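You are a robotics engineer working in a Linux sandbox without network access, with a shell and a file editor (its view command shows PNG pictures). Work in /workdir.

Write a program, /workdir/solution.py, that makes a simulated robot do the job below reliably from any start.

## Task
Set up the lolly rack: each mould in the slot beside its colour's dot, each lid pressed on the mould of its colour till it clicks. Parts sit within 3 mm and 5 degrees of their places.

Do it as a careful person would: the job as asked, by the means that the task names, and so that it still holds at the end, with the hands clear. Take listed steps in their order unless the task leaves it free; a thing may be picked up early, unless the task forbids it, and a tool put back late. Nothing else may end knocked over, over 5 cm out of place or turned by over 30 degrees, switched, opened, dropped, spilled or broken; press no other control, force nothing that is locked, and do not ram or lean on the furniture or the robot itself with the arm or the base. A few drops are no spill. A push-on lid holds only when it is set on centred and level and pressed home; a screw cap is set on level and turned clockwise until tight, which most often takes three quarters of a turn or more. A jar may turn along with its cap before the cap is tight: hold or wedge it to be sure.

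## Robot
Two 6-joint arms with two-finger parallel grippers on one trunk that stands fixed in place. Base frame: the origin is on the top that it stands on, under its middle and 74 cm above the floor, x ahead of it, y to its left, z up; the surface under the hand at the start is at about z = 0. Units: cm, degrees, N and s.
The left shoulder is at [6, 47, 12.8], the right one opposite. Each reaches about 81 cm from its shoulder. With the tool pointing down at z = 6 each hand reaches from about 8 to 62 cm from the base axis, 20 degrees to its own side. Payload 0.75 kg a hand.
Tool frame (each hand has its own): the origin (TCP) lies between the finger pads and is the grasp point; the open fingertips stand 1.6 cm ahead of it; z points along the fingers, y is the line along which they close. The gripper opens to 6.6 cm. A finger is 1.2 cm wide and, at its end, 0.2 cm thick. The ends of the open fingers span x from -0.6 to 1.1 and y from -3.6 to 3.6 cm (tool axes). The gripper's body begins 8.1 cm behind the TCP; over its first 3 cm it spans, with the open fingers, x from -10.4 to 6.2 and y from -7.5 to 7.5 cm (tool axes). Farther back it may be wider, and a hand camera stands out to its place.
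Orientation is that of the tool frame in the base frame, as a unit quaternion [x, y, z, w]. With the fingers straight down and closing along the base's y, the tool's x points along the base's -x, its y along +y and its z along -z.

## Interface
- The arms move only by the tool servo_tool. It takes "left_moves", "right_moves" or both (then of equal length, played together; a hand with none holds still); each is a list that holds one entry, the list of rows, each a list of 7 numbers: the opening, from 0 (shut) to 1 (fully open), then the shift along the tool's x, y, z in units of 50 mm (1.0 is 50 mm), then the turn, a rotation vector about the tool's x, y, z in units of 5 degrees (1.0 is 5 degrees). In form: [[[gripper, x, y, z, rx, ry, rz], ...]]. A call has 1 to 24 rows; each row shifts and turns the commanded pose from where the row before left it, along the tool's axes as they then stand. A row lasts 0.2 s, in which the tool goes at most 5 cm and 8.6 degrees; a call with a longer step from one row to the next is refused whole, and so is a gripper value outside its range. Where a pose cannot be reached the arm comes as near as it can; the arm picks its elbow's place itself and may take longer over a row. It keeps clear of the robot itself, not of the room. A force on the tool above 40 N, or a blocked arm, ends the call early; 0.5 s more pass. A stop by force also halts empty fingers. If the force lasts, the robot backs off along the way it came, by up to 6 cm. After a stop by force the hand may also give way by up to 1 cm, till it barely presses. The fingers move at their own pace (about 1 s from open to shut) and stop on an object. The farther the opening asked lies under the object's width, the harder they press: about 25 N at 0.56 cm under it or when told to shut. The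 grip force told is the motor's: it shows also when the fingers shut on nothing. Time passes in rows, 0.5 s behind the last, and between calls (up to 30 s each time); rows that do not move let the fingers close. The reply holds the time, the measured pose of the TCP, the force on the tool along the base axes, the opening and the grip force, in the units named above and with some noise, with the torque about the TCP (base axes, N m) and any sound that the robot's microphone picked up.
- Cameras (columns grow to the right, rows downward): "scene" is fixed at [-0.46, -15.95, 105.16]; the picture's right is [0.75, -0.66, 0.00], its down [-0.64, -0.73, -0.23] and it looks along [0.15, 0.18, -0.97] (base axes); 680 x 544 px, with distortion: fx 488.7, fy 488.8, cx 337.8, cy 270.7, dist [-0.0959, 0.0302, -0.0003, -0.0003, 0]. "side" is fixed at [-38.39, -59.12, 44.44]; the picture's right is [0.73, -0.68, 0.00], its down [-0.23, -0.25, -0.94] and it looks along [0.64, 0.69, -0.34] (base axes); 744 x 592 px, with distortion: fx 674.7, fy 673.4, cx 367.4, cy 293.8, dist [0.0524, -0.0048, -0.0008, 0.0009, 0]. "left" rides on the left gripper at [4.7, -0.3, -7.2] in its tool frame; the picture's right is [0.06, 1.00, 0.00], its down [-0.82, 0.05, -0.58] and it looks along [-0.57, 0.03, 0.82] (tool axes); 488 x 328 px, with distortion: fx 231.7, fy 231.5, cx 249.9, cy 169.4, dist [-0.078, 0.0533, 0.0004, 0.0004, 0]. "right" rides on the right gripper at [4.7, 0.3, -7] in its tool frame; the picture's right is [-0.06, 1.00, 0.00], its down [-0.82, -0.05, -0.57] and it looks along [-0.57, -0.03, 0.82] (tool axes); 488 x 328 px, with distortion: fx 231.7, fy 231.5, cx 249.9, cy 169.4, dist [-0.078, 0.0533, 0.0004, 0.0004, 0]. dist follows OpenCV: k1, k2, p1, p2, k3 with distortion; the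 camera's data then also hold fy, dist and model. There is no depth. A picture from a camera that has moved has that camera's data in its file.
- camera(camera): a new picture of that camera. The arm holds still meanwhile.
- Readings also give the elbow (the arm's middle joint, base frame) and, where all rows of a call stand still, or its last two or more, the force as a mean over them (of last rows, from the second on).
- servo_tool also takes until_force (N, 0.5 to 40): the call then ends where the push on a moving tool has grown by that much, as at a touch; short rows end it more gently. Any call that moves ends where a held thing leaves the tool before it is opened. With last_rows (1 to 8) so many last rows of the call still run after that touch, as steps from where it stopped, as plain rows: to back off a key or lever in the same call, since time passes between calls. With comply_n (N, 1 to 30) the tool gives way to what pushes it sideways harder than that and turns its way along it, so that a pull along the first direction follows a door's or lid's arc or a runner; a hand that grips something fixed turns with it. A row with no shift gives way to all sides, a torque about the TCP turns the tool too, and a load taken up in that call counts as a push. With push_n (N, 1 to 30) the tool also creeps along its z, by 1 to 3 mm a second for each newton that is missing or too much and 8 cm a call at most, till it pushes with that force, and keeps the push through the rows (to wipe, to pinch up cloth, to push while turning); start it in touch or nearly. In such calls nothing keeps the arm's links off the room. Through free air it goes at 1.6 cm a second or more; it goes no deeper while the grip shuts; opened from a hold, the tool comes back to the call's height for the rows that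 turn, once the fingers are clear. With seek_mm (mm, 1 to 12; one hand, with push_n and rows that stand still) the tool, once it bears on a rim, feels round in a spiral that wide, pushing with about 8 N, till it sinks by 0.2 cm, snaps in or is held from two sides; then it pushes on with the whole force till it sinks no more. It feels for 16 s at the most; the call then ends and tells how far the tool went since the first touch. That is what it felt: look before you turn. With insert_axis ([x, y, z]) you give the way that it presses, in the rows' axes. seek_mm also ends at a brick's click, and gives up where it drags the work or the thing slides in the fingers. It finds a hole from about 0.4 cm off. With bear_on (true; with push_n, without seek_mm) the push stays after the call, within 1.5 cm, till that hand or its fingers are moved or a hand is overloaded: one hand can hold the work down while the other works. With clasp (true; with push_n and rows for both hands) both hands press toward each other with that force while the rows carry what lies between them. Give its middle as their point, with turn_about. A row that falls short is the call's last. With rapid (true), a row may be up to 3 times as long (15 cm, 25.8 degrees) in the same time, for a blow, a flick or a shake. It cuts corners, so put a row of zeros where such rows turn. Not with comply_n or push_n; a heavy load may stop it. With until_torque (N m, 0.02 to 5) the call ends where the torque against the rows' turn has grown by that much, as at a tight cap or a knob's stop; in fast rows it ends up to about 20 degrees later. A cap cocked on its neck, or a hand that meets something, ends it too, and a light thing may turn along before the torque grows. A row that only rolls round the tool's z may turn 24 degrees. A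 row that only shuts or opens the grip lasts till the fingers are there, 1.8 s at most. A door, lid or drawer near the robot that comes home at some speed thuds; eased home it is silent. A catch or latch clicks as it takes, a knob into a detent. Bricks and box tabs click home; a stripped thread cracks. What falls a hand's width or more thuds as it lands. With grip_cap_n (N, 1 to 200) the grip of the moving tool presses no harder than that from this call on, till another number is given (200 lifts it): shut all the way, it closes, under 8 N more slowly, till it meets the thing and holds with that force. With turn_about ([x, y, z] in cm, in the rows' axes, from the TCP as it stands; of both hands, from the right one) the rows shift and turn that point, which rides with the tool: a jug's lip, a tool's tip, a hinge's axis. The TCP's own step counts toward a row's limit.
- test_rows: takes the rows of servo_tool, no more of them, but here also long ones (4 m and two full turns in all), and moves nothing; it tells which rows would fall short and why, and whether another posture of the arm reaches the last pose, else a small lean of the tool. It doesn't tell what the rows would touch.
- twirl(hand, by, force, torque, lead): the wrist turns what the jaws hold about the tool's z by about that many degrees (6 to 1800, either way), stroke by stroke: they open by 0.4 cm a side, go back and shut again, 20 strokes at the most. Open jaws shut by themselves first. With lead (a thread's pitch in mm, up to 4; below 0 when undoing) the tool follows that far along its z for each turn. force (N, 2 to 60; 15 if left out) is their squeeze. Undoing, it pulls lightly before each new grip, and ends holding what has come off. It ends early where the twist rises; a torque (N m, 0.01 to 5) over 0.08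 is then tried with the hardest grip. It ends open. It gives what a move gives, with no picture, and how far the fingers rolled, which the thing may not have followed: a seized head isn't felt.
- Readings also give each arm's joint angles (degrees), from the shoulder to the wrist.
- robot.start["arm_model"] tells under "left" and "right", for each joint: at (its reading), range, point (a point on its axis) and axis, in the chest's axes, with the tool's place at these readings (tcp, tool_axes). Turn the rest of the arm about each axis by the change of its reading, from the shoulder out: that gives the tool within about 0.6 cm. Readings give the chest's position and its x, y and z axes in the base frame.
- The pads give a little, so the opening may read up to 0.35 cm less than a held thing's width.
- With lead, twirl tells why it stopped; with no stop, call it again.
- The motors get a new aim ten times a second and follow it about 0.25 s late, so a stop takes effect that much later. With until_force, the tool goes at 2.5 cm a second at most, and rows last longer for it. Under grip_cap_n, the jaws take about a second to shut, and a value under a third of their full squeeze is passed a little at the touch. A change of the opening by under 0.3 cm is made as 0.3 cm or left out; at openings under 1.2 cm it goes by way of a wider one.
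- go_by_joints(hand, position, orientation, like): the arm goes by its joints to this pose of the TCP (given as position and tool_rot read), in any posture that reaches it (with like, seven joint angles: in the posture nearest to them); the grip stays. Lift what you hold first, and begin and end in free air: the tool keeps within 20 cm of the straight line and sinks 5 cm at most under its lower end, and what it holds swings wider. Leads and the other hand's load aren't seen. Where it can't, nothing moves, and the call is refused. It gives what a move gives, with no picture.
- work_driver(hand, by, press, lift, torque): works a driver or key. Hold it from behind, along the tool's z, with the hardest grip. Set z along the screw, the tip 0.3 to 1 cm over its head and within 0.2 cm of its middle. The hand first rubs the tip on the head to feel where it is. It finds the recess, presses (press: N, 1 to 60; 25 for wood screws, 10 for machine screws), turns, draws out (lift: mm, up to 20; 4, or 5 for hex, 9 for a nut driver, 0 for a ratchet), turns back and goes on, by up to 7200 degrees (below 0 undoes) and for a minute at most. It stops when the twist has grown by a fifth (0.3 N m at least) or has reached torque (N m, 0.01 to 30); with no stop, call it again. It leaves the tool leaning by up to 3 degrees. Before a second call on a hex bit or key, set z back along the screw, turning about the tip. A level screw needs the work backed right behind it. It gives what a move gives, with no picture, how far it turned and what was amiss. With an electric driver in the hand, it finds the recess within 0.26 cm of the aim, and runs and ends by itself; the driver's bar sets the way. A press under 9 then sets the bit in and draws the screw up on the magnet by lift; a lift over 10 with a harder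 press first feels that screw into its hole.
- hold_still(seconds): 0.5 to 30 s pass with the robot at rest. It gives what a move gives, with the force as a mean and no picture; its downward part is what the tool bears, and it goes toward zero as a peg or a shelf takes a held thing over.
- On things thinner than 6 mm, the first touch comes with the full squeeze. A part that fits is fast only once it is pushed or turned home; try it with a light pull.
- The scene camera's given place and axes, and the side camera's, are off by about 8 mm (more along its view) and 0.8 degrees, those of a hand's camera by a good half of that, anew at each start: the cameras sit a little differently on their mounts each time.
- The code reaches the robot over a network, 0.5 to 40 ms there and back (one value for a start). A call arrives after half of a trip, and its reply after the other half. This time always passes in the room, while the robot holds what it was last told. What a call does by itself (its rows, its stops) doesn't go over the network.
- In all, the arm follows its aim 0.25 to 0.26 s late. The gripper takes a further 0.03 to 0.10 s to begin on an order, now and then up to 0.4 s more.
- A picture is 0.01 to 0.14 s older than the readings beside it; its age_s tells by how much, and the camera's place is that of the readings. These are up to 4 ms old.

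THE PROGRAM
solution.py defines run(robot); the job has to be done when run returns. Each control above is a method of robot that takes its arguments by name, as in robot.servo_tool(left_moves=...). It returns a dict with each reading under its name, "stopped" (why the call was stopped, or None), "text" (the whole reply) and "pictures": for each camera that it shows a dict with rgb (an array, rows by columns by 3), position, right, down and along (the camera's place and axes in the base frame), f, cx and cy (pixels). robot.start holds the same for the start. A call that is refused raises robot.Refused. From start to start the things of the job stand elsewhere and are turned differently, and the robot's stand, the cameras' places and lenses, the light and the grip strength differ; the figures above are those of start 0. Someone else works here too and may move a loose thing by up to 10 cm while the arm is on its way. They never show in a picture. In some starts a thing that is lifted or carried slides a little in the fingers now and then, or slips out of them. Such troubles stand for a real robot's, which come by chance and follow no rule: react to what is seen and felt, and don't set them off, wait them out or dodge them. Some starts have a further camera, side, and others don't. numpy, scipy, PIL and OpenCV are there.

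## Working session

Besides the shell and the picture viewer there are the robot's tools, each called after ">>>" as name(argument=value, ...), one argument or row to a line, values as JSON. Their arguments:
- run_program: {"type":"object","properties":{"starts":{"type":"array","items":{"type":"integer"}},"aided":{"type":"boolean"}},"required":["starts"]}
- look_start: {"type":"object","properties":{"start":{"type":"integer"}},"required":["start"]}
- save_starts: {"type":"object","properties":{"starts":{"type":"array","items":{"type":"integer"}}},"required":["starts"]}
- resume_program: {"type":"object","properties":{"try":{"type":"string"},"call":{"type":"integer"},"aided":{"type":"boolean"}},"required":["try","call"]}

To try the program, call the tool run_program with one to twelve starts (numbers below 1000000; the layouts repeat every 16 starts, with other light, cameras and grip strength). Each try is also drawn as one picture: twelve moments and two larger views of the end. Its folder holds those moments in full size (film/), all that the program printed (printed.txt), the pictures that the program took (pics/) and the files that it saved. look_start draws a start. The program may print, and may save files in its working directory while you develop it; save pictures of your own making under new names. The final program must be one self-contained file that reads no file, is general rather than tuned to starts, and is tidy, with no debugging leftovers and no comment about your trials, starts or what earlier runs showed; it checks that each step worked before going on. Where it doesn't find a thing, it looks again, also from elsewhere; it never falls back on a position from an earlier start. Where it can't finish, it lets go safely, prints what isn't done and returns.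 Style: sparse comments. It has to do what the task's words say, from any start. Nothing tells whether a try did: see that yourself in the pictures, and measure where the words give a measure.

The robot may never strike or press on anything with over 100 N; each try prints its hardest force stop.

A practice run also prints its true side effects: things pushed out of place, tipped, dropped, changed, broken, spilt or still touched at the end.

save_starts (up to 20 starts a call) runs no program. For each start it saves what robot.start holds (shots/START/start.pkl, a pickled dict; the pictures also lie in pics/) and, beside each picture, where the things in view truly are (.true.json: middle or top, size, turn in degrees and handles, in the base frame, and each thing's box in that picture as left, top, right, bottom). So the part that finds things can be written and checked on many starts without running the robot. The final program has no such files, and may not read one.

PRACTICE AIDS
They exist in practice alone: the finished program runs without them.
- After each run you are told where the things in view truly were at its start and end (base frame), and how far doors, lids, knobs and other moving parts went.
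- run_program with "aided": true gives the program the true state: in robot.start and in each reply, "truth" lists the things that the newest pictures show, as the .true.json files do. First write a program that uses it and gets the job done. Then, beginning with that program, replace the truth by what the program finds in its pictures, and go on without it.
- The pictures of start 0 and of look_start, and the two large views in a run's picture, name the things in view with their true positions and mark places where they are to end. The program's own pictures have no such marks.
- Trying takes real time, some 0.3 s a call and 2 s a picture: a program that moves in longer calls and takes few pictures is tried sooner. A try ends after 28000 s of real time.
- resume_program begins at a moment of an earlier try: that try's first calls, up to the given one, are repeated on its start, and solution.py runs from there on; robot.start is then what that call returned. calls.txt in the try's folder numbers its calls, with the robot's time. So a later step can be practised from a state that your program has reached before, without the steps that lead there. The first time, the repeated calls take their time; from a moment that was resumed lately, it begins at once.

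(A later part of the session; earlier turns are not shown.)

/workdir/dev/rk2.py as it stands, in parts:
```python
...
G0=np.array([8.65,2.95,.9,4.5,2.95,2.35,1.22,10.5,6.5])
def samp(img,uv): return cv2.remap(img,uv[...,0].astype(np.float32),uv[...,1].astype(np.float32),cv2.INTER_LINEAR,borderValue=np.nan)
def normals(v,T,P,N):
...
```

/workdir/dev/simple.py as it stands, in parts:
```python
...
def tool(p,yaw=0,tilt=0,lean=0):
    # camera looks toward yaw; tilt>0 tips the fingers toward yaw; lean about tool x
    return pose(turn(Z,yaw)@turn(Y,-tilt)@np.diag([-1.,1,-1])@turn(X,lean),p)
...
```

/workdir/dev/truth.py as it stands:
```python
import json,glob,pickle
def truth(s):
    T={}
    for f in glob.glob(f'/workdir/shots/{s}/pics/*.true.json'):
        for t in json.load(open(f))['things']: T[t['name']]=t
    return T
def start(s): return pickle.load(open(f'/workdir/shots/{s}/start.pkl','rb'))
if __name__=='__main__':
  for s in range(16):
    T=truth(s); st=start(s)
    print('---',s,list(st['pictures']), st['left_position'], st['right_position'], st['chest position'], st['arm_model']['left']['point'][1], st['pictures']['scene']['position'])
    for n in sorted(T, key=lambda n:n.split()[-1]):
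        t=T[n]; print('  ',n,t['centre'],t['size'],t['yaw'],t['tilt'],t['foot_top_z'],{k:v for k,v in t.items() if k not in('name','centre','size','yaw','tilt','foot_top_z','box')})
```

View /workdir/dev/a.png

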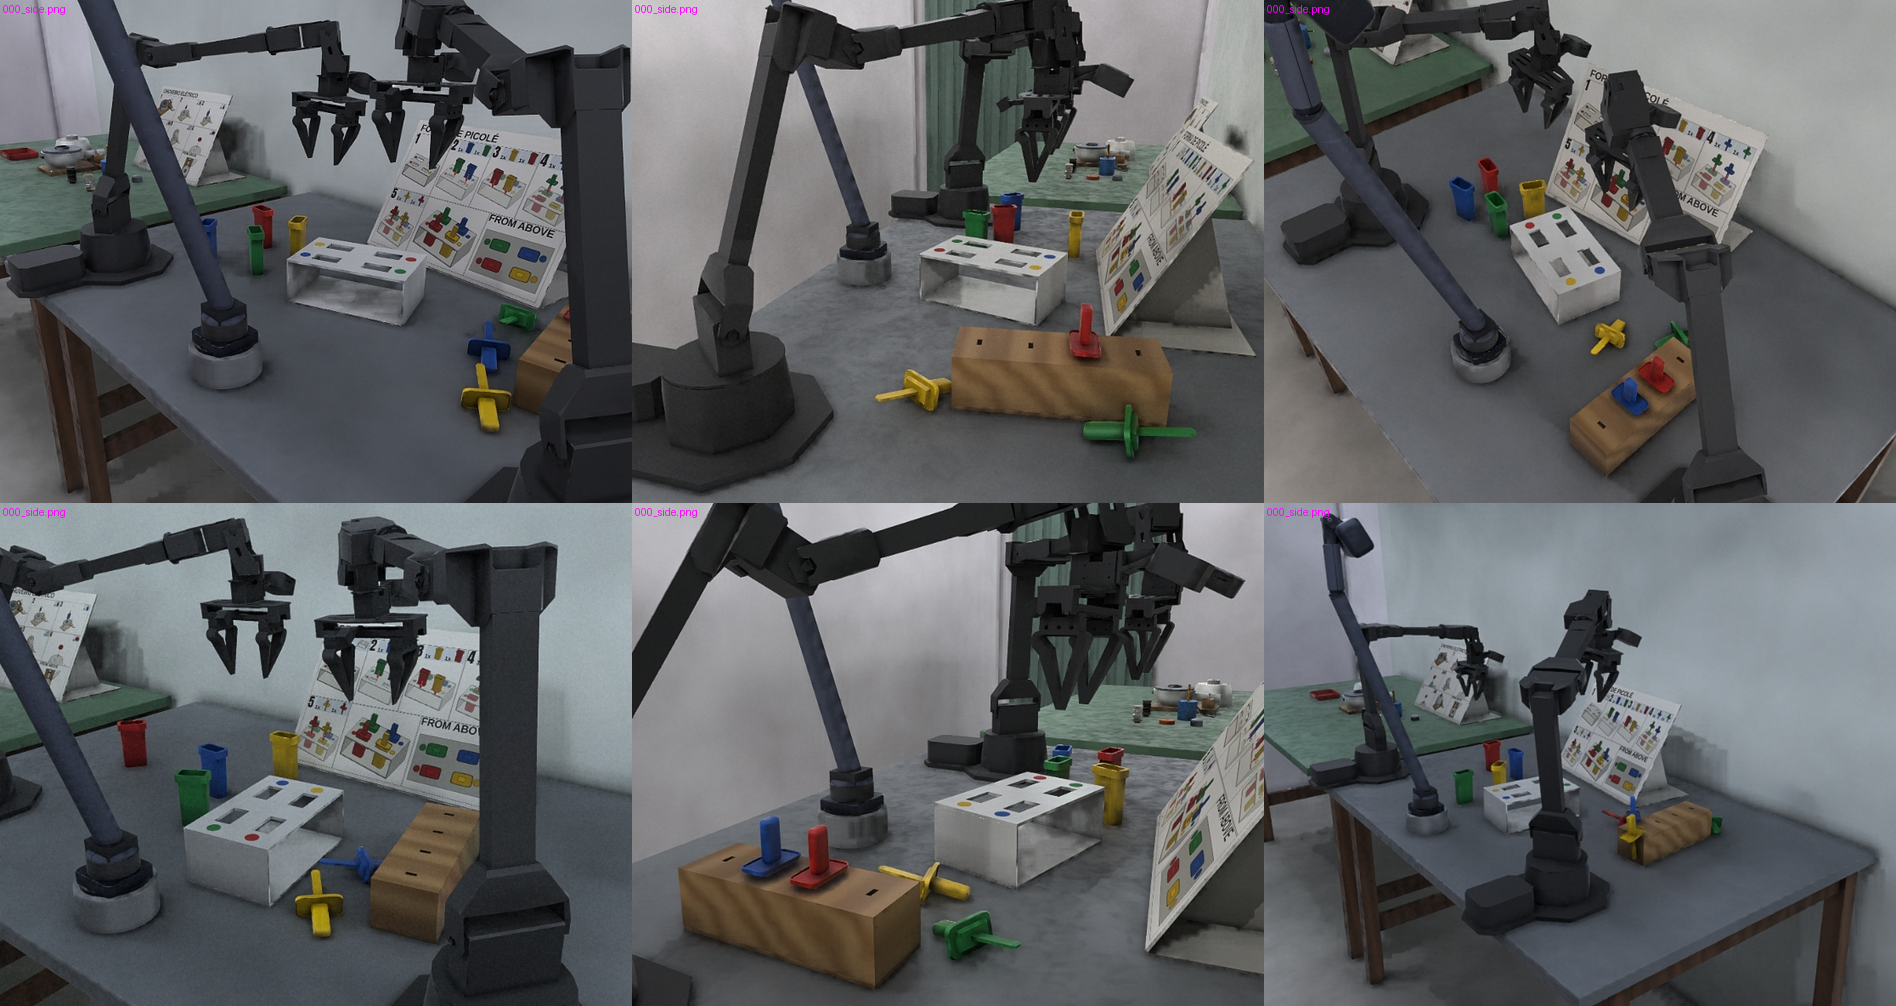

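```bash
cd /workdir; cat > src/geo.py <<'E'
"""Sets up the lolly rack: each mould in the slot by its colour's dot, then each lid pressed onto its mould."""

import heapq
import itertools
import math

import cv2
import numpy as np
from scipy.spatial.transform import Rotation

X, Y, Z = np.eye(3)
HANDS = ("left", "right")
OTHER = {"left": "right", "right": "left"}


class Trouble(Exception):
    """A step did not work out."""


# Poses are 4 x 4 matrices in cm; small changes are six numbers: a shift and a rotation vector.

def norm(v):
    return np.linalg.norm(v, axis=-1)


def unit(v):
    v = np.asarray(v, float)
    return v / np.maximum(norm(v), 1e-12)[..., None]


def rot(vec):
    return cv2.Rodrigues(np.asarray(vec, float).reshape(3, 1))[0]


def rotvec(R):
    return Rotation.from_matrix(R).as_rotvec()


def turn(axis, degrees):
    return rot(unit(axis) * math.radians(degrees))


def between(a, b):
    return np.degrees(np.arccos(np.clip((unit(a) * unit(b)).sum(-1), -1, 1)))


def pose(R=np.eye(3), p=(0, 0, 0)):
    T = np.zeros(np.broadcast_shapes(np.shape(R)[:-2], np.shape(p)[:-1]) + (4, 4))
    T[..., :3, :3], T[..., :3, 3], T[..., 3, 3] = R, p, 1
    return T


def inv(T):
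    return pose(T[:3, :3].T, -T[:3, :3].T @ T[:3, 3])


def apply(T, pts):
    return np.asarray(pts, float) @ T[:3, :3].T + T[:3, 3]


def shifted(T, v):
    return pose(T[..., :3, :3], T[..., :3, 3] + v)


def backed(T, distance):
    return shifted(T, -distance * T[..., :3, 2])


def nudged(T, d):
    """T shifted by d[:3] and turned about its own origin by d[3:], both in the outer frame."""
    return pose(rot(d[3:]) @ T[:3, :3], T[:3, 3] + d[:3])


def offset(A, B):
    """The d with nudged(A, d) == B."""
    return np.concatenate([B[:3, 3] - A[:3, 3], rotvec(B[:3, :3] @ A[:3, :3].T)])


def gap(A, B):
    """Distance in cm and angle in degrees between poses."""
    cosine = ((A[..., :3, :3] * B[..., :3, :3]).sum((-1, -2)) - 1) / 2
    return norm(A[..., :3, 3] - B[..., :3, 3]), np.degrees(np.arccos(np.clip(cosine, -1, 1)))


def line(A, B, count):
    """So many poses from A, which is left out, to B."""
    d = offset(A, B)
    return np.array([nudged(A, d * (i + 1) / count) for i in range(count)])


def flat(x, y, yaw, z=0.0):
    return pose(turn(Z, yaw), (x, y, z))


def yaw_of(T):
    return math.degrees(math.atan2(T[1, 0], T[0, 0]))


def spread(shift, degrees, R=np.eye(3)):
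    """Covariance of a pose from its deviations along and about the axes R."""
    both = np.kron(np.eye(2), R)
    sigma = np.concatenate([np.broadcast_to(shift, 3), np.radians(np.broadcast_to(degrees, 3))])
    return both @ np.diag(sigma ** 2) @ both.T


def ramp(v, low, high):
    return np.clip((v - low) / (high - low), 0, 1)


def pointing(p, yaw, tilt=0.0, lean=0.0):
    """A tool pose with the fingers down, tipped toward the camera's heading (yaw) and leaned sideways."""
    return pose(turn(Z, yaw) @ turn(Y, -tilt) @ np.diag([-1.0, 1, -1]) @ turn(X, lean), p)


# A box is a pose whose last row holds its half sizes.

def box(x, y, z):
    low, high = np.array([x, y, z], float).T
    B = pose(p=(low + high) / 2)
    B[3, :3] = (high - low) / 2
    return B


def placed(T, boxes):
    T, boxes = np.asarray(T)[..., None, :, :], np.asarray(boxes)
    out = np.empty(T.shape[:-3] + boxes.shape)
    out[..., :3, :], out[..., 3, :] = T[..., :3, :3] @ boxes[:, :3], boxes[:, 3]
    out[..., :3, 3] += T[..., :3, 3]
    return out


def corners(B):
    return apply(B, np.array(list(itertools.product((-1, 1), repeat=3))) * B[3, :3])


def separation(a, b):
    """Lower bounds on the distances between paired boxes, below zero where they overlap."""
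    u, v = a[:, :3, :3].transpose(0, 2, 1), b[:, :3, :3].transpose(0, 2, 1)
    axes = np.concatenate([u, v, unit(np.cross(u[:, :, None], v[:, None]).reshape(-1, 9, 3) + 1e-6)], 1)
    apart = np.abs(axes @ (a[:, :3, 3:] - b[:, :3, 3:]))
    for c in (a, b):
        apart -= np.abs(axes @ c[:, :3, :3]) @ c[:, 3, :3, None]
    return apart.max((1, 2))


def clearance(A, B, most=4.0):
    """The least distance of each set of boxes in A from the boxes B, up to the given most."""
    each = A.reshape(-1, 4, 4)
    local = each[:, :3, 3] @ B[:, :3, :3] - B[:, None, :3, 3] @ B[:, :3, :3]
    j, i = np.nonzero(norm(np.maximum(np.abs(local) - B[:, None, 3, :3], 0)) - norm(each[:, 3, :3]) < most)
    least = np.full(len(each), float(most))
    np.minimum.at(least, i, separation(each[i], B[j]))
    return least.reshape(A.shape[:-2]).min(-1)


def hidden(eye, pts, boxes):
    """Whether a box stands between the eye and each point."""
    start = (eye - boxes[:, None, :3, 3]) @ boxes[:, :3, :3]
    way = (pts - eye) @ boxes[:, :3, :3] + 1e-9
    t0, t1 = (-boxes[:, None, 3, :3] - start) / way, (boxes[:, None, 3, :3] - start) / way
    near, far = np.minimum(t0, t1).max(-1), np.maximum(t0, t1).min(-1)
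    return ((near < far) & (near > 0) & (near < 1 - 0.3 / norm(pts - eye))).any(0)
E
cat > src/shapes.py <<'E'
from geo import *


# Shapes. A mould's origin is the middle of its mouth and a lid's the middle of its plate's underside,
# so the two coincide once the lid is home. The rack's and the holder's origin is the middle of the top.

COLOURS = ("blue", "green", "yellow", "red")
RACK_TOP, HOLDER_TOP = 8.2, 6.8
MOULD_HEIGHT, COLLAR, PLUG, STICK_END, HANDLE_END = 8.8, 1.2, 0.6, 6.1, 4.8
QUADRANTS = ((1, 1), (-1, 1), (-1, -1), (1, -1))
SLOT, SLOT_HALF, DOT, DOT_RADIUS = (4.5, 3.0), (2.35, 1.25), (8.63, 3.0), 0.91
HALF_TURN = flat(0, 0, 180)
WIDEST, PAD = 6.6, 0.3


def ring(hx, hy, z, radius=0.0):
    """Corners of a rounded rectangle, counter-clockwise."""
    steps = np.radians([0, 30, 60, 90] if radius else [0])
    return np.array([(sx * (hx - radius) + radius * math.cos(k * math.pi / 2 + a),
                      sy * (hy - radius) + radius * math.sin(k * math.pi / 2 + a), z)
                     for k, (sx, sy) in enumerate(QUADRANTS) for a in steps])


class Shape:
    """Convex pieces for the outline, boxes around them for clearance, and points spread through them."""

    def __init__(self, name, pieces):
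        self.name = name
        self.pieces = [np.vstack(rings) for rings in pieces]
        self.boxes = np.array([box(*zip(p.min(0), p.max(0))) for p in self.pieces])
        self.vertices = np.vstack(self.pieces)
        self.middle = (self.vertices.min(0) + self.vertices.max(0)) / 2
        grids = [itertools.product(*(np.linspace(-0.7 * h, 0.7 * h, 1 + round(2 * h / 0.9)) for h in B[3, :3]))
                 for B in self.boxes]
        self.points = np.vstack([apply(B, list(grid)) for B, grid in zip(self.boxes, grids)])

    def at(self, T):
        return [apply(T, p) for p in self.pieces]

    def apart(self, A, B):
        """How far the shape moves between two poses, at most; a half turn about its axis changes nothing."""
        return min(norm(apply(A, self.vertices) - apply(T, self.vertices)).max() for T in (B, B @ HALF_TURN))


MOULD = Shape("mould", [[ring(2.7, 1.43, 0, 0.67), ring(2.7, 1.43, -COLLAR, 0.67)],
                        [ring(2.28, 1.17, -COLLAR, 0.5), ring(2.05, 1.07, -MOULD_HEIGHT, 0.5)]])
MOUTH, MOULD_FLOOR = ring(2.13, 1.1, 0, 0.5), ring(1.9, 0.9, -8.5, 0.3)
LID = Shape("lid", [[ring(1.0, 0.58, 0.48, 0.28), ring(1.0, 0.58, 4.52, 0.28), ring(0.72, 0.3, HANDLE_END)],
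                    [ring(0.56, 0.15, -PLUG), ring(0.56, 0.15, -5.75), ring(0.26, 0.15, -STICK_END)],
                    [ring(2.87, 1.6, 0, 0.75), ring(2.87, 1.6, 0.48, 0.75)],
                    [ring(1.98, 0.88, 0), ring(1.98, 0.88, -PLUG)]])
RACK = Shape("rack", [[ring(10.5, 6.5, 0), ring(10.5, 6.5, -RACK_TOP)]])
HOLDER = Shape("holder", [[ring(11.8, 4, 0), ring(11.8, 4, -HOLDER_TOP)]])

# The leaflet's origin is the middle of its foot, with x pointing to its back.
BOARD = pose(turn(Y, 35))
LEAFLET = Shape("leaflet", [[ring(9.6, 21, 0) + 9.6 * X, ring(0.3, 21, 26.5) + 18.9 * X]])
LEAFLET.boxes = np.vstack([placed(BOARD, [box((0, 3), (-21, 21), (0, 32.4))]), [box((9.5, 19.3), (-21, 21), (0, 13))]])

TABLE = np.array([box((-40, 110), (-150, 150), (-30, 0))])
TRUNK = np.array([box((-5.5, 5.5), (-5.5, 5.5), (0, 5)), box((-25, 4), (-4, 4), (5, 12)),
                  box((-25, 2), (-3, 3), (12, 52)), box((-25, 6), (-11, 11), (52, 75))])
ARM_BASE = np.vstack([placed(flat(0, 0, yaw), [box((-10, 10), (-4.2, 4.2), (0, 1.8))]) for yaw in (0, 45, 90, 135)]
                     + [placed(flat(0, 0, yaw), [box((-6, 6), (-3.5, 3.5), (0, 9))]) for yaw in (0, 60, 120)]
                     + [[box((-4.5, 4.5), (-4.5, 4.5), (9, 18)), box((-22, -6), (-5, 5), (0, 6))]])
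UPPER_ARM, FOREARM = np.array([box((-4, 4), (-3.5, 3.5), (6, 35))]), np.array([box((-5, 5), (-3.5, 3.5), (-4, 27))])
PALM = np.array([box((-2.5, 2.5), (-7.5, 7.5), (-10, -7.3)), box((2.5, 6.2), (-1.2, 1.2), (-9.4, -7.1)),
                 box((-11.7, -3), (-2.5, 2.5), (-13.9, -9.3)), box((-3.6, 3.6), (-3.6, 3.6), (-23.5, -10))])
FINGER = np.array([box((-0.35, 1.0), (0, 0.45), (0.9, 1.6)), box((-0.7, 1.15), (0.05, 0.8), (0.1, 0.9)),
                   box((-1.1, 1.4), (0.15, 1.25), (-1.0, 0.1)), box((-1.65, 1.7), (0.25, 1.85), (-2.5, -1.0)),
                   box((-2.3, 2.1), (0.4, 2.5), (-4.0, -2.5)), box((-2.6, 3.15), (0.5, 2.7), (-7.3, -4.0))])


def gripper(width):
    """The boxes of a hand in its tool frame, the fingers first."""
    finger = placed(pose(p=Y * width / 2), FINGER)
    return np.vstack([finger, placed(np.diag([1.0, -1, 1, 1]), finger), PALM])


class Grasp:
    """A way to hold a part: by its head (collar, handle) or tail (body, stick), with the fingers closing
    in a direction about its axis, and the tool pitched from that axis. T is the tool in the part's frame."""

    def __init__(self, shape, head, yaw, pitch):
        self.head, self.pitch, self.across = head, pitch, yaw % 180 == 90
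        height = {MOULD: (-5.5, -0.6), LID: (-3.9, 2.6)}[shape][head]
        ahead = 0.9 if shape is LID and head and abs(pitch) > 45 else 0.7 if shape is MOULD and head else 0.4
        self.T = pointing(height * Z, yaw, pitch) @ pose(p=(-PAD, 0, -ahead))
        self.width = 2 * shape.boxes[0 if head else 1][3, 0 if self.across else 1]
        self.opening = min(WIDEST, max(self.width + 1.4, 2.0))
        others = np.delete(shape.boxes, 0 if head else 1, 0)
        if shape is MOULD and head:
            others = TABLE + 0
            others[0, 2, 3] -= 100
        self.fits = min(clearance(placed(self.T, gripper(self.width)), others),
                        clearance(placed(self.way_in(), gripper(self.opening)), shape.boxes).min()) > 0.2

    def way_in(self):
        return np.array([backed(self.T, distance) for distance in (0, 1.5, 3.5)])


HEAD_PITCHES = (0, 7, 14, 21, 28, 36, 45, 60, 75, 90, 105)
TAIL_PITCHES = (60, 75, 90, 105, 120, 140, 160, 180)
GRASPS = {shape: [g for head, pitches in ((True, HEAD_PITCHES), (False, TAIL_PITCHES)) for yaw in (0, 90, 180, 270)
                  for pitch in sorted({*pitches, *(-p for p in pitches if p < 180)})
                  if (g := Grasp(shape, head, yaw, pitch)).fits] for shape in (MOULD, LID)}
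E
cat > src/kin.py <<'E'
from shapes import *


def tool_pose(reply, hand):
    return pose(Rotation.from_quat(reply[hand + "_tool_rot"]).as_matrix(), reply[hand + "_position"])


class Kinematics:
    """A six-joint arm with a spherical wrist. Joints, in degrees: heading, upper arm from the upright,
    elbow, forearm roll, wrist bend, tool spin. Only elbow-up postures with a bent wrist are used."""

    def __init__(self, start, hand):
        model, chest = start["arm_model"][hand], pose(np.array(start["chest axes"]).T, start["chest position"])
        at, limits = np.array(model["at"]), np.array(model["range"])
        points = apply(chest, model["point"])
        self.shoulder, elbow, wrist = points[1], points[3], points[5]
        self.upper, self.fore = norm(elbow - self.shoulder), norm(wrist - elbow)
        self.hand = norm(apply(chest, model["tcp"]) - wrist)
        out = np.cross(chest[:3, :3] @ model["axis"][1], Z)
        upper, fore = (math.degrees(math.atan2(v @ out, v[2])) for v in (elbow - self.shoulder, wrist - elbow))
        self.limits = np.array([(-135, 135), limits[1] + upper - at[1], (8, limits[3][1] + fore - upper - at[3]),
                                (-140, 140), (14, limits[5][1]), limits[6]], float)
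        self.base = placed(pose(p=self.shoulder * (1, 1, 0)), ARM_BASE)

    @staticmethod
    def link(heading, lean):
        """The axes of a link: under it, to its side and along it."""
        out = np.cos(heading) * X + np.sin(heading) * Y
        return (out * np.cos(lean) - Z * np.sin(lean), np.cos(heading) * Y - np.sin(heading) * X,
                out * np.sin(lean) + Z * np.cos(lean))

    def frames(self, q):
        """The poses of the upper arm, the forearm and the tool, and the axis of the wrist's bend."""
        heading, upper, bow, roll, bend, spin = np.moveaxis(np.radians(q), -1, 0)[..., None]
        first = pose(np.stack(self.link(heading, upper), -1), self.shoulder)
        under, side, along = self.link(heading, upper + bow)
        elbow = self.shoulder + self.upper * first[..., :3, 2]
        pin = side * np.cos(roll) - under * np.sin(roll)
        toward = under * np.cos(roll) + side * np.sin(roll)
        z = along * np.cos(bend) + toward * np.sin(bend)
        across = toward * np.cos(bend) - along * np.sin(bend)
        axes = np.stack([across * np.cos(spin) + pin * np.sin(spin), pin * np.cos(spin) - across * np.sin(spin), z], -1)
        return (first, pose(np.stack([under, side, along], -1), elbow),
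                pose(axes, elbow + self.fore * along + self.hand * z), pin)

    def forward(self, q):
        return self.frames(q)[2]

    def levers(self, q, point, force):
        """The torque about each joint of a force at a point of the tool."""
        first, second, T, pin = self.frames(q)
        wrist = T[:3, 3] - self.hand * T[:3, 2]
        origins = np.array([self.shoulder, self.shoulder, second[:3, 3], wrist, wrist, wrist])
        axes = np.array([Z, first[:3, 1], first[:3, 1], second[:3, 2], pin, T[:3, 2]])
        return (np.cross(apply(T, point) - origins, force) * axes).sum(1)

    def load(self, q):
        """The lever of the hand's weight about each joint, in units of 40 cm."""
        return self.levers(q, -8 * Z, -Z) / 40

    def joints(self, T):
        """The posture for a tool pose, whatever the limits; stretched out where the pose is too far."""
        z = T[..., :3, 2]
        w = T[..., :3, 3] - self.hand * z - self.shoulder
        d = np.clip(norm(w), 1.0, self.upper + self.fore - 1e-6)
        heading, slope = np.arctan2(w[..., 1], w[..., 0]), np.arctan2(norm(w[..., :2]), w[..., 2])
        upper = slope - np.arccos((self.upper ** 2 + d * d - self.fore ** 2) / (2 * self.upper * d))
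        fore = slope + np.arccos((self.fore ** 2 + d * d - self.upper ** 2) / (2 * self.fore * d))
        under, side, along = self.link(heading[..., None], fore[..., None])
        roll = np.arctan2((z * side).sum(-1), (z * under).sum(-1))
        pin = side * np.cos(roll)[..., None] - under * np.sin(roll)[..., None]
        spin = np.arctan2((pin * T[..., :3, 0]).sum(-1), (pin * T[..., :3, 1]).sum(-1))
        return np.degrees(np.stack([heading, upper, fore - upper, roll, np.radians(between(z, along)), spin], -1))

    def room(self, q):
        """Degrees left to the nearest limit; a wrist that nears the shoulder's axis counts as one."""
        out = self.upper * np.sin(np.radians(q[..., 1])) + self.fore * np.sin(np.radians(q[..., 1] + q[..., 2]))
        return np.minimum(np.minimum(q - self.limits[:, 0], self.limits[:, 1] - q).min(-1), 3 * (out - 6))

    def strain(self, T):
        """A cost for poses near the limits, infinite for those too near."""
        q = self.joints(T)
        room = self.room(q)
        return np.where(room > 6, 2 * ramp(room, 22, 6) ** 2 + (q[..., 3] / 120) ** 2 + (q[..., 5] / 220) ** 2, np.inf)
E
cat > /tmp/t.py <<'E'
import sys,time; sys.path[:0]=['/workdir/src','/workdir/dev']
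t=time.time()
from kin import *
print(time.time()-t)
from truth import *
for sh in GRASPS:
    for head in (1,0):
        for ac in (0,1): print(sh.name,head,ac,sorted({g.pitch for g in GRASPS[sh] if g.head==head and g.across==ac}))
st=start(0); k=Kinematics(st,'left'); T=tool_pose(st,'left'); print(gap(T,k.forward(k.joints(T))),k.load(k.joints(T)),len(MOULD.points),len(LID.points),len(HOLDER.points))
import timeit
q=k.joints(T)
print(timeit.timeit(lambda:k.forward(q),number=1000),timeit.timeit(lambda:k.joints(T),number=1000),timeit.timeit(lambda:k.load(q),number=1000))
E
python3 /tmp/t.py
```

```text
0.4960002899169922
mould 1 0 [-105, -90, -75, -60, -45, -36, -28, -21, -14, -7, 0, 7, 14, 21, 28, 36, 45, 60, 75, 90, 105]
mould 1 1 [-105, -90, -75, -60, -45, -36, -28, -21, -14, -7, 0, 7, 14, 21, 28, 36, 45, 60, 75, 90, 105]
mould 0 0 [-160, -140, -120, -105, -90, -75, -60, 75, 90, 105, 120, 140, 160, 180]
mould 0 1 [-160, -140, -120, -105, -90, -75, -60, 60, 75, 90, 105, 120, 140, 160, 180]
lid 1 0 [-75, -60, -45, -36, -28, -21, -14, -7, 0, 7, 14, 21, 28, 36, 45, 60, 75, 90]
lid 1 1 [-90, -75, -60, -45, -36, -28, -21, -14, -7, 0, 7, 14, 21, 28, 36, 45, 60, 75, 90, 105]
lid 0 0 [-160, -140, -120, -105, -90, -75, 90, 105, 120, 140, 160, 180]
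lid 0 1 [-160, -140, -120, -105, -90, -75, -60, 75, 90, 105, 120, 140, 160, 180]
(np.float64(1.3293037379376718e-14), np.float64(0.0)) [ 0.00000000e+00  1.05473840e+00  7.40668265e-01  3.52404666e-04
 -3.36710042e-03 -6.77626358e-19] 272 150 2430
0.06786044599994057 0.05977381599996079 0.09487053500015463
```

```bash
cd /workdir; python3 - <<'E'
s=open('src/shapes.py').read()
s=s.replace('''        if shape is MOULD and head:
            others = TABLE + 0
            others[0, 2, 3] -= 100
''','')
s=s.replace('''        grids = [itertools.product(*(np.linspace(-0.7 * h, 0.7 * h, 1 + round(2 * h / 0.9)) for h in B[3, :3]))
                 for B in self.boxes]
''','''        grids = [itertools.product(*(np.linspace(-0.7 * h, 0.7 * h, min(7, 1 + round(2 * h))) for h in B[3, :3]))
                 for B in self.boxes]
''')
s+='''

def resting(shape, R, floor):
    return pose(R, Z * (floor - (shape.vertices @ R[2]).min()))


# The poses in which a part may come to rest, but for place and heading, each with how likely it is.
RESTS = {MOULD: [(resting(MOULD, np.eye(3), 0), 1.0), (pose(p=Z * (RACK_TOP + COLLAR)), 1.0)]
         + [(resting(MOULD, R, floor), 0.9) for R in (turn(X, 87.3), turn(Y, 85.1)) for floor in (0, RACK_TOP)]
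         + [(resting(MOULD, turn(X, 180), 0), 0.85)],
         LID: [(resting(LID, turn(X, 103), 0), 1.0), (pose(p=Z * (HOLDER_TOP + PLUG)), 1.0),
               (pose(p=Z * (RACK_TOP + COLLAR)), 0.95), (resting(LID, turn(X, 76), 0), 0.85),
               (resting(LID, turn(Y, 114), 0), 0.85), (resting(LID, turn(X, 103), (RACK_TOP + HOLDER_TOP) / 2), 0.85)]}
'''
open('src/shapes.py','w').write(s)
E
cat > src/vision.py <<'E'
from kin import *


# Pictures and the fitting of shapes to them.

TINTS = {"red": (0, 11, 17, 0.30, 0.50), "yellow": (47, 9, 13, 0.36, 0.56), "green": (132, 24, 36, 0.18, 0.36),
         "blue": (222, 14, 24, 0.25, 0.45), "wood": (27, 8, 12, 0.2, 0.32)}


def sample(image, uv, outside=None):
    uv = np.asarray(uv, np.float32)
    border = {"borderMode": cv2.BORDER_REPLICATE} if outside is None else {"borderValue": outside}
    if uv.ndim == 2:
        return sample(image, uv[None], outside)[0] if len(uv) else np.zeros(0)
    return cv2.remap(image, uv[..., 0], uv[..., 1], cv2.INTER_LINEAR, **border)


def fill(mask, outlines, grow=0):
    """Paints the convex hulls of sets of pixels."""
    for uv in outlines:
        hull = cv2.convexHull(np.rint(np.clip(uv, -3000, 3000) * 4).astype(np.int32))
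        cv2.fillConvexPoly(mask, hull, 1, shift=2)
        if grow:
            cv2.polylines(mask, [hull], True, 1, 2 * grow, shift=2)
    return mask


class View:
    """A white-balanced picture with its camera's lens and pose, and the boxes that may block the sight."""

    def __init__(self, name, data):
        self.name = name
        rgb = np.asarray(data["rgb"])[:, :, :3].astype(np.float32)
        self.size = np.array(rgb.shape[1::-1])
        some = rgb[::4, ::4].reshape(-1, 3)
        grey = some[(some.max(1) > 45) & (some.max(1) < 245) & (np.ptp(some, axis=1) < 0.3 * some.max(1))]
        if len(grey) > 200:
            rgb /= np.median(grey / grey.mean(1, keepdims=True), axis=0) ** np.float32(0.7)
        self.rgb = rgb
        self.hue, self.saturation, self.value = cv2.split(cv2.cvtColor(cv2.GaussianBlur(rgb, (0, 0), 0.6), cv2.COLOR_RGB2HSV))
        self.light, self.white = np.log(self.value + 5), np.log(rgb.min(2) + 60)
        self.tints = {}
        self.f = np.array([data["f"], data.get("fy", data["f"])], float)
        self.c = np.array([data["cx"], data["cy"]], float)
        self.dist = np.array(data.get("dist", np.zeros(5)), float)
        u, _, vt = np.linalg.svd(np.array([data["right"], data["down"], data["along"]], float).T)
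        self.T = self.given = pose(u @ vt, data["position"])
        self.blockers = TABLE

    @property
    def eye(self):
        return self.T[:3, 3]

    def tint(self, colour, faint=False):
        """How surely each pixel has that colour, from 0 to 1; with faint, a pale sheen of it counts too."""
        if colour not in self.tints:
            hue, near, far, pale, full = TINTS[colour]
            alike = ramp(np.abs((self.hue - hue + 180) % 360 - 180), far, near)
            sure = alike * ramp(self.saturation, pale, full) * ramp(self.saturation * self.value, 6, 13)
            self.tints[colour] = sure, 0.6 * sure + 0.4 * alike * ramp(self.saturation * self.value / (self.value + 15), 0.02, 0.16)
        return self.tints[colour][faint]

    def local(self, pts):
        return (pts - self.eye) @ self.T[:3, :3]

    def scale(self, point):
        """Pixels per cm there."""
        return self.f[0] / max(self.local(point)[2], 3)

    def project(self, pts):
        cam = self.local(pts)
        n = cam[..., :2] / np.maximum(cam[..., 2:], 0.3)
        x, y = n[..., 0], n[..., 1]
        k1, k2, p1, p2, k3 = self.dist
        r2 = np.minimum(x * x + y * y, 1.9)
        bent = n * (1 + r2 * (k1 + r2 * (k2 + r2 * k3)))[..., None]
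        bent[..., 0] += 2 * p1 * x * y + p2 * (r2 + 2 * x * x)
        bent[..., 1] += 2 * p2 * x * y + p1 * (r2 + 2 * y * y)
        return bent * self.f + self.c

    def ray(self, uv):
        K = np.array([[self.f[0], 0, self.c[0]], [0, self.f[1], self.c[1]], [0, 0, 1]])
        return unit(self.T[:3, :3] @ np.append(cv2.undistortPoints(np.array([[uv]], float), K, self.dist), 1))

    def on_plane(self, uv, z):
        d = self.ray(uv)
        return self.eye + d * (z - self.eye[2]) / min(d[2], -1e-3)

    def within(self, uv, border=3):
        return ((uv > border) & (uv < self.size - 1 - border)).all(-1)

    def shows(self, pts):
        return self.within(self.project(pts)) & (self.local(pts)[:, 2] > 1) & ~hidden(self.eye, pts, self.blockers)

    def mask(self, pieces, grow=0):
        ahead = [p for p in pieces if self.local(p)[:, 2].max() > 0.5]
        return fill(np.zeros(self.size[::-1], np.uint8), [self.project(p) for p in ahead], grow) > 0


def along_loop(view, loop, spacing):
    """Points along a closed line in space, their pixels and outward normals in the picture."""
    uv = view.project(loop)
    step = np.roll(uv, -1, 0) - uv
    length = np.minimum(norm(step), 600) + 1e-9
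    ends = np.cumsum(length)
    s = np.arange(spacing / 2, ends[-1], spacing)
    i = np.searchsorted(ends, s)
    t = 1 - (ends[i] - s) / length[i]
    far = np.maximum(view.local(loop)[:, 2], 0.3)
    t = t * far[i] / (t * far[i] + (1 - t) * np.roll(far, -1)[i])
    pts = loop[i] + t[:, None] * (np.roll(loop, -1, 0) - loop)[i]
    sense = np.sign(np.sum(uv[:, 0] * step[:, 1] - uv[:, 1] * step[:, 0]))
    return pts, view.project(pts), sense * unit(step[i, ::-1] * (1, -1))


def inside(polygon, uv):
    edge, to = np.roll(polygon, -1, 0) - polygon, uv[:, None] - polygon
    side = edge[:, 0] * to[..., 1] - edge[:, 1] * to[..., 0]
    return (side >= 0).all(1) | (side <= 0).all(1)


def outline(view, pieces, spacing):
    """Points on the silhouette of a union of convex pieces."""
    loops = [p[cv2.convexHull(view.project(p).astype(np.float32), returnPoints=False)[:, 0]] for p in pieces]
    hulls = [view.project(loop) for loop in loops]
    found = []
    for k, loop in enumerate(loops):
        pts, uv, normals = along_loop(view, loop, spacing)
        keep = np.ones(len(pts), bool)
        for hull in hulls[:k] + hulls[k + 1:]:
            keep &= ~inside(hull, uv + 2 * normals)
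        found.append((pts[keep], uv[keep], normals[keep]))
    return [np.vstack(column) for column in zip(*found)]


def find_edges(view, image, pts, uv, normals, reach, least):
    """Looks along each normal for where the image falls. Gives the points that have such an edge, the normals,
    the edges' distances in pixels, their weights, and how many points were looked at."""
    keep = view.shows(pts) & view.within(uv, reach / 2 + 3)
    pts, uv, normals = pts[keep], uv[keep], normals[keep]
    if not len(pts):
        return pts, normals, np.zeros(0), np.zeros(0), 0
    t = np.arange(-reach - 3, reach + 3.1, 0.5)
    across = uv[:, None] + t[None, :, None] * normals[:, None]
    total = np.cumsum(sample(image, across), axis=1)
    k = np.arange(6, len(t) - 6)
    fall = (total[:, k - 1] - total[:, k - 5] - total[:, k + 4] + total[:, k]) / 4
    best = np.argmax(fall * (1 - 0.35 * np.abs(t[k]) / reach), axis=1)
    rows = np.arange(len(pts))
    strength, best = fall[rows, best], best + 6
    near = sample(view.rgb, across)[rows[:, None], best[:, None] + np.arange(-5, 6)]
    change = near[:, 0] + near[:, 1] - near[:, -1] - near[:, -2]
    slope = np.maximum(np.einsum("ijk,ik->ij", near[:, :-2] - near[:, 2:], change), 0) ** 2
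    distance = t[best] + slope @ np.arange(-2, 2.1, 0.5) / (slope.sum(1) + 1e-6)
    good = strength > least
    return pts[good], normals[good], distance[good], np.minimum(strength[good] / (2.5 * least), 1), len(pts)


def rack_lines(view, T):
    """The rack top's edges with the normals pointing away from the white."""
    circle = ring(DOT_RADIUS, DOT_RADIUS, 0, DOT_RADIUS)
    loops = [(ring(10.5, 6.5, 0), 1, 1.0)]
    for sx, sy in QUADRANTS:
        loops += [(ring(*SLOT_HALF, 0) + (sx * SLOT[0], sy * SLOT[1], 0), -1, 1.0),
                  (circle + (sx * DOT[0], sy * DOT[1], 0), -1, 0.6)]
    spacing = np.clip(0.5 * view.scale(T[:3, 3]), 2.5, 8)
    found = []
    for loop, sense, share in loops:
        pts, uv, normals = along_loop(view, apply(T, loop), spacing * share)
        found.append((pts, uv, normals * sense))
    return [np.vstack(column) for column in zip(*found)]


def edges_of(view, shape, colour, T, reach):
    if shape is RACK:
        return find_edges(view, view.white, *rack_lines(view, T), reach, 0.05)
    spacing = np.clip((0.6 if shape is HOLDER else 0.25) * view.scale(T[:3, 3]), 2, 8 if shape is HOLDER else 5)
    found = [find_edges(view, view.tint(colour, reach <= 5), *outline(view, shape.at(T), spacing), reach, 0.1)]
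    if shape is MOULD and spacing > 2.5 and reach <= 5 and between(T[:3, 2], view.eye - T[:3, 3]) < 60:
        pts, uv, normals = along_loop(view, apply(T, MOUTH), spacing)
        found.append(find_edges(view, view.light, pts, uv, -normals, reach, 0.12))
        pts, uv, normals = along_loop(view, apply(T, MOULD_FLOOR), spacing)
        keep = inside(view.project(apply(T, MOUTH)), uv + (reach + 2) * normals)
        found.append(find_edges(view, view.light, pts[keep], uv[keep], -normals[keep], reach, 0.1))
    return [np.concatenate(column) for column in list(zip(*found))[:4]] + [sum(f[4] for f in found)]


class Fit:
    """Moves the pose T till the edges of its shape lie on those in the pictures. Holds the pose, what the
    pictures alone tell about it, and how many of its edges were found."""

    def __init__(self, views, shape, colour, T, prior, reaches=(10, 7, 5, 3, 2, 2), expected=None):
        expected, pull = T if expected is None else expected, np.linalg.inv(prior)
        for reach in reaches:
            rows, misses, weights, looked = [], [], [], 0
            for view in views:
                pts, normals, distance, weight, count = edges_of(view, shape, colour, T, reach)
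                uv = view.project(pts)
                slope = np.stack([((view.project(pts + 0.01 * e) - uv) * normals).sum(1) / 0.01 for e in (X, Y, Z)], 1)
                rows.append(np.hstack([slope, np.cross(pts - T[:3, 3], slope)]))
                misses.append(distance)
                weights.append(weight * min(1.0, 40 / max(len(pts), 1)))
                looked += count
            J, miss, weight = np.vstack(rows), np.concatenate(misses), np.concatenate(weights)
            step, back = np.zeros(6), offset(T, expected)
            for scale in (reach, reach / 2, reach / 4, reach / 4):
                w = weight / (1 + ((miss - J @ step) / scale) ** 2) / 0.5 ** 2
                self.information = J.T @ (J * w[:, None])
                step = np.linalg.solve(self.information + pull, J.T @ (w * miss) + pull @ back)
            T = nudged(T, step)
        self.T, self.matched = T, int((np.abs(miss - J @ step) < 1.0).sum())
        self.share = self.matched / max(looked, 1)


def slid(view, shape, colour, T, most):
    """T moved across the view, by up to so many cm, to where its lines best meet edges."""
    if shape is RACK:
        (pts, uv, normals), image, cap = rack_lines(view, T), view.white, 0.4
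    else:
        (pts, uv, normals), image, cap = outline(view, shape.at(T), 3.0), view.tint(colour), 1.0
    scale = view.scale(T[:3, 3])
    pixels = min(most * scale, 70)
    stride = max(1.5, pixels / 14)
    steps = np.arange(-pixels, pixels + 0.1, stride)
    shifts = np.stack(np.meshgrid(steps, steps), -1).reshape(-1, 2)
    keep = np.flatnonzero(view.shows(pts))
    keep = keep[::1 + len(keep) // 160]
    if len(keep) < 8:
        return T
    at, n = uv[keep] + shifts[:, None], normals[keep] * max(2.0, stride)
    score = (np.clip(sample(image, at - n) - sample(image, at + n), -cap / 2, cap) * view.within(at)).sum(1)
    return shifted(T, view.T[:3, :2] @ shifts[np.argmax(score * (1 - 0.15 * norm(shifts) / pixels))] / scale)
E
cat > src/calib.py <<'E'
from vision import *


class Calibration:
    """A Kalman filter over what the readings leave out: each arm's joint offsets and sag, each camera's
    mount, and the place of the rack, which serves as the target."""

    JOINTS = np.radians([0.6, 1.0, 1.2, 2.2, 2.5, 2.2, 1.0, 1.0, 0.8])
    MOUNT = np.r_[[0.3] * 3, np.radians([0.3] * 3)]
    SCENE = np.r_[0.6, 0.6, 1.0, np.radians([0.6] * 3)]
    FIRST = {"left": 0, "right": 15, "scene": 30}
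    TARGET = slice(36, 39)

    def __init__(self, start):
        self.arms = {h: Kinematics(start, h) for h in HANDS}
        self.mounts = {h: inv(tool_pose(start, h)) @ View(h, start["pictures"][h]).given for h in HANDS}
        self.x = np.zeros(39)
        self.P = np.diag(np.r_[self.JOINTS, self.MOUNT, self.JOINTS, self.MOUNT, self.SCENE, 1, 1, 1] ** 2)

    def rack(self, x=None):
        x, y, yaw = (self.x if x is None else x)[self.TARGET]
        return flat(x, y, math.degrees(yaw), RACK_TOP)

    def set_rack(self, T, within):
        self.x[self.TARGET] = T[0, 3], T[1, 3], math.radians(yaw_of(T))
        self.P[self.TARGET, :] = self.P[:, self.TARGET] = 0
        self.P[self.TARGET, self.TARGET] = np.diag([within, within, within / 15]) ** 2

    def let_rack_drift(self, by):
        self.P[self.TARGET, self.TARGET] += np.diag([by, by, by / 10]) ** 2

    def slack(self, hand, q, x):
        """True less read joint angles."""
        own = x[self.FIRST[hand]:][:9]
        return np.degrees(own[:6] + self.arms[hand].load(q) * (0, own[6], own[7], own[8], own[8], 0))

    def true(self, hand, read, x=None):
        q = self.arms[hand].joints(read)
        return self.arms[hand].forward(q + self.slack(hand, q, self.x if x is None else x))

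    def reading(self, hand, q):
        """The joint readings at which the arm truly has the posture q."""
        return q - self.slack(hand, q, self.x)

    def mount(self, hand, x=None):
        return nudged(self.mounts[hand], (self.x if x is None else x)[self.FIRST[hand] + 9:][:6])

    def camera(self, view, x=None):
        x = self.x if x is None else x
        if view.name == "scene":
            return nudged(view.given, x[30:36])
        return self.true(view.name, view.given @ inv(self.mounts[view.name]), x) @ self.mount(view.name, x)

    def expect(self, view):
        """Where the rack should appear in the view, the slopes of that pose, and its covariance."""
        def predict(x):
            return view.T @ inv(self.camera(view, x)) @ self.rack(x)
        H, now, first = np.zeros((6, len(self.x))), predict(self.x), self.FIRST[view.name]
        for i in [*range(first, first + (6 if view.name == "scene" else 15)), 36, 37, 38]:
            H[:, i] = offset(now, predict(self.x + 1e-4 * np.eye(len(self.x))[i])) / 1e-4
        return now, H, H @ self.P @ H.T

    def see_rack(self, view, found):
        """Takes in a fit of the rack, unless it is too far from what is believed."""
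        expected, H, S = self.expect(view)
        S = S + np.linalg.inv(found.information + np.linalg.inv(spread(5, 20))) + spread(0.1, 0.2)
        miss = offset(expected, found.T)
        if miss @ np.linalg.solve(S, miss) > 30:
            return False
        K = self.P @ H.T @ np.linalg.inv(S)
        self.x, self.P = self.x + K @ miss, self.P - K @ S @ K.T
        return True
E
cat > src/arm.py <<'E'
from calib import *


class Arm:
    """Moves one arm in terms of its true posture, making up for the sag and the friction of its joints."""

    GIVE = np.array([0.15, 0.17, 0.15, 0.45, 0.48, 0.5]) / 100  # degrees for each N cm on a joint

    def __init__(self, robot, calibration, hand):
        self.robot, self.calibration, self.hand = robot, calibration, hand
        self.kin = calibration.arms[hand]
        self.reply = robot.start
        self.command, self.synced = tool_pose(robot.start, hand), False
        self.opening = self.width
        self.part = self.grasp = self.grip = None
        self.heard = ""
        # For each joint, command less reading = lag . (direction, direction * load, load, 1).
        self.lag = np.array([(0.2, 0, 0, 0), (0.5, 0.55, -1.1, 0), (0.35, 0.15, -0.4, 0),
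                             (0.25, 0, 0, 0), (0.33, 0, 0, 0), (0.35, 0, 0, 0)], float)
        self.doubt = np.array([np.diag([0.15, s, 2 * s, 0.15]) ** 2 for s in (0.01, 0.2, 0.15, 0.2, 0.2, 0.01)])
        self.trim = np.zeros(6)

    @property
    def width(self):
        return self.reply[self.hand + "_grip_width"]

    @property
    def force(self):
        return np.array(self.reply.get(self.hand + "_mean force", self.reply[self.hand + "_ft_force"]))

    @property
    def T(self):
        return self.calibration.true(self.hand, tool_pose(self.reply, self.hand))

    @property
    def q(self):
        return self.kin.joints(self.T)

    def terms(self, q, direction):
        load = self.kin.load(q)
        return np.stack([direction, direction * np.abs(load), load, np.ones(6)], 1)

    def aim(self, q, direction, bent=0.0):
        """The commanded pose that brings the arm to the true posture q, its joints turning in these directions."""
        q = self.calibration.reading(self.hand, q)
        return self.kin.forward(q + (self.lag * self.terms(q, direction)).sum(1) + self.trim + bent)

    def learn(self, direction, moved):
        read = self.kin.joints(tool_pose(self.reply, self.hand))
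        terms, seen = self.terms(read, direction), self.kin.joints(self.command) - read
        for j in np.flatnonzero(moved & (np.abs(seen) < 4)):
            gain = self.doubt[j] @ terms[j] / (terms[j] @ self.doubt[j] @ terms[j] + 0.2 ** 2)
            self.lag[j] += gain * (seen[j] - self.lag[j] @ terms[j])
            self.doubt[j] -= 0.9 * np.outer(gain, terms[j] @ self.doubt[j])

    def play(self, poses):
        """Sends commanded poses as rows."""
        steps = [self.command]
        for T in poses:
            far, turned = gap(steps[-1], T)
            steps += list(line(steps[-1], T, max(1, math.ceil(max(far / 4.8, turned / 8.3)))))
        for first in range(1, len(steps), 24):
            rows = []
            for T in steps[first:first + 24]:
                step = inv(self.command) @ T
                rows.append([min(1.0, max(0.0, self.opening / WIDEST)), *map(float, step[:3, 3] / 5),
                             *map(float, np.degrees(rotvec(step[:3, :3])) / 5)])
                self.command = T
            self.reply = self.robot.servo_tool(**{self.hand + "_moves": [rows]})
            self.heard += "".join(row for row in self.reply["text"].splitlines() if row.startswith("heard"))
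            if self.reply["stopped"]:
                self.trim = np.zeros(6)
                self.command, self.synced = self.aim(self.q, np.zeros(6)), False
                raise Trouble("the %s arm was stopped: %s" % (self.hand, self.reply["stopped"]))

    def sync(self):
        """After a stop the robot's own command is unknown; an absolute move to where the hand is restores it."""
        if self.synced:
            return
        T = self.aim(self.q, np.zeros(6))
        try:
            self.reply = self.robot.go_by_joints(
                hand=self.hand, position=[float(v) for v in T[:3, 3]], like=self.reply[self.hand + "_joint angles"],
                orientation=[float(v) for v in Rotation.from_matrix(T[:3, :3]).as_quat()])
        except self.robot.Refused:
            return
        self.command, self.synced = T, not self.reply["stopped"]

    def follow(self, path, pace=3.5, halt=True):
        """Goes through true postures, straight in the joints between them, by at most pace cm a row."""
        points, directions, last = [], [], self.q
        for q in path:
            far, turned = gap(self.kin.forward(last), self.kin.forward(q))
            count = max(1, math.ceil(max(far / pace, turned / (2 * pace), np.abs(q - last).max() / (2 * pace + 1))))
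            rest = halt and q is not path[-1]
            points += [last + (q - last) * (i + 1) / count for i in range(count)] + [q] * rest
            directions += [np.clip((q - last) / count / 0.12, -1, 1)] * (count + rest)
            last = q
        self.trim = np.zeros(6)
        self.play([self.aim(q, d) for q, d in zip(points, directions)])
        if self.synced and len(points) > 4:
            steady = np.abs(np.sum(directions[-4:], 0)) > 3.9
            self.learn(directions[-1], steady & (np.abs(points[-1] - points[-5]) > 1.5))

    def straight(self, T, pace=1.0):
        far, turned = gap(self.T, T)
        path = self.kin.joints(line(self.T, T, max(1, math.ceil(max(far / pace, turned / (3 * pace))))))
        if self.kin.room(path).min() < -1 or np.abs(np.diff([self.q, *path], axis=0)).max() > 40:
            raise Trouble("the %s arm cannot go straight there" % self.hand)
        self.follow(list(path), 2 * pace, halt=False)

    def settle(self, T, within=0.08, tries=5, along=Z):
        """Nudges the joints till the tool is at T; an error along the given direction counts less."""
        q = self.kin.joints(T)
        for left in range(tries, -1, -1):
            d = offset(T, self.T)
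            d[:3] -= 0.5 * along * (d[:3] @ along)
            if not left or (norm(d[:3]) < within and norm(d[3:]) < 0.06 * within + 0.002):
                return norm(d[:3])
            miss = q - self.q
            if left < tries:
                self.trim = np.clip(self.trim + 0.6 * miss, -1.2, 1.2)
            pulse = self.aim(q, np.where(np.abs(miss) > 0.06, np.sign(miss), 0))
            self.play([pulse, pulse, self.aim(q, np.zeros(6))])

    def lean(self, T, point, newtons):
        """Holds the tool at T while that point of it pushes down with about this force."""
        q = self.kin.joints(T)
        bent = self.GIVE * self.kin.levers(q, point, -newtons * Z)
        self.play([self.aim(q, np.zeros(6), bent)] * 4)

    def set_jaws(self, opening):
        if abs(opening - self.opening) > 0.15:
            self.opening = opening
            self.play([self.command])
        return self.width
E
cat > src/world.py <<'E'
from arm import *


class Thing:
    def __init__(self, shape, colour=None):
        self.shape, self.colour = shape, colour
        self.T = self.arm = None
        self.home = self.clicked = False
        self.setbacks = 0

    def __str__(self):
        return "%s %s" % (self.colour, self.shape.name)

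    @property
    def middle(self):
        return apply(self.T, self.shape.middle)

    @property
    def boxes(self):
        return placed(self.T, self.shape.boxes)


class World:
    """Where the arms and the things are believed to be."""

    def __init__(self, robot):
        self.calibration = Calibration(robot.start)
        self.arms = {h: Arm(robot, self.calibration, h) for h in HANDS}
        self.rack, self.holder, self.leaflet = Thing(RACK), Thing(HOLDER, "wood"), Thing(LEAFLET)
        self.moulds, self.lids = ({c: Thing(shape, c) for c in COLOURS} for shape in (MOULD, LID))
        self.parts = [*self.moulds.values(), *self.lids.values()]
        self.dots = {}

    def seat(self, colour, rack=None):
        sx, sy = self.dots[colour]
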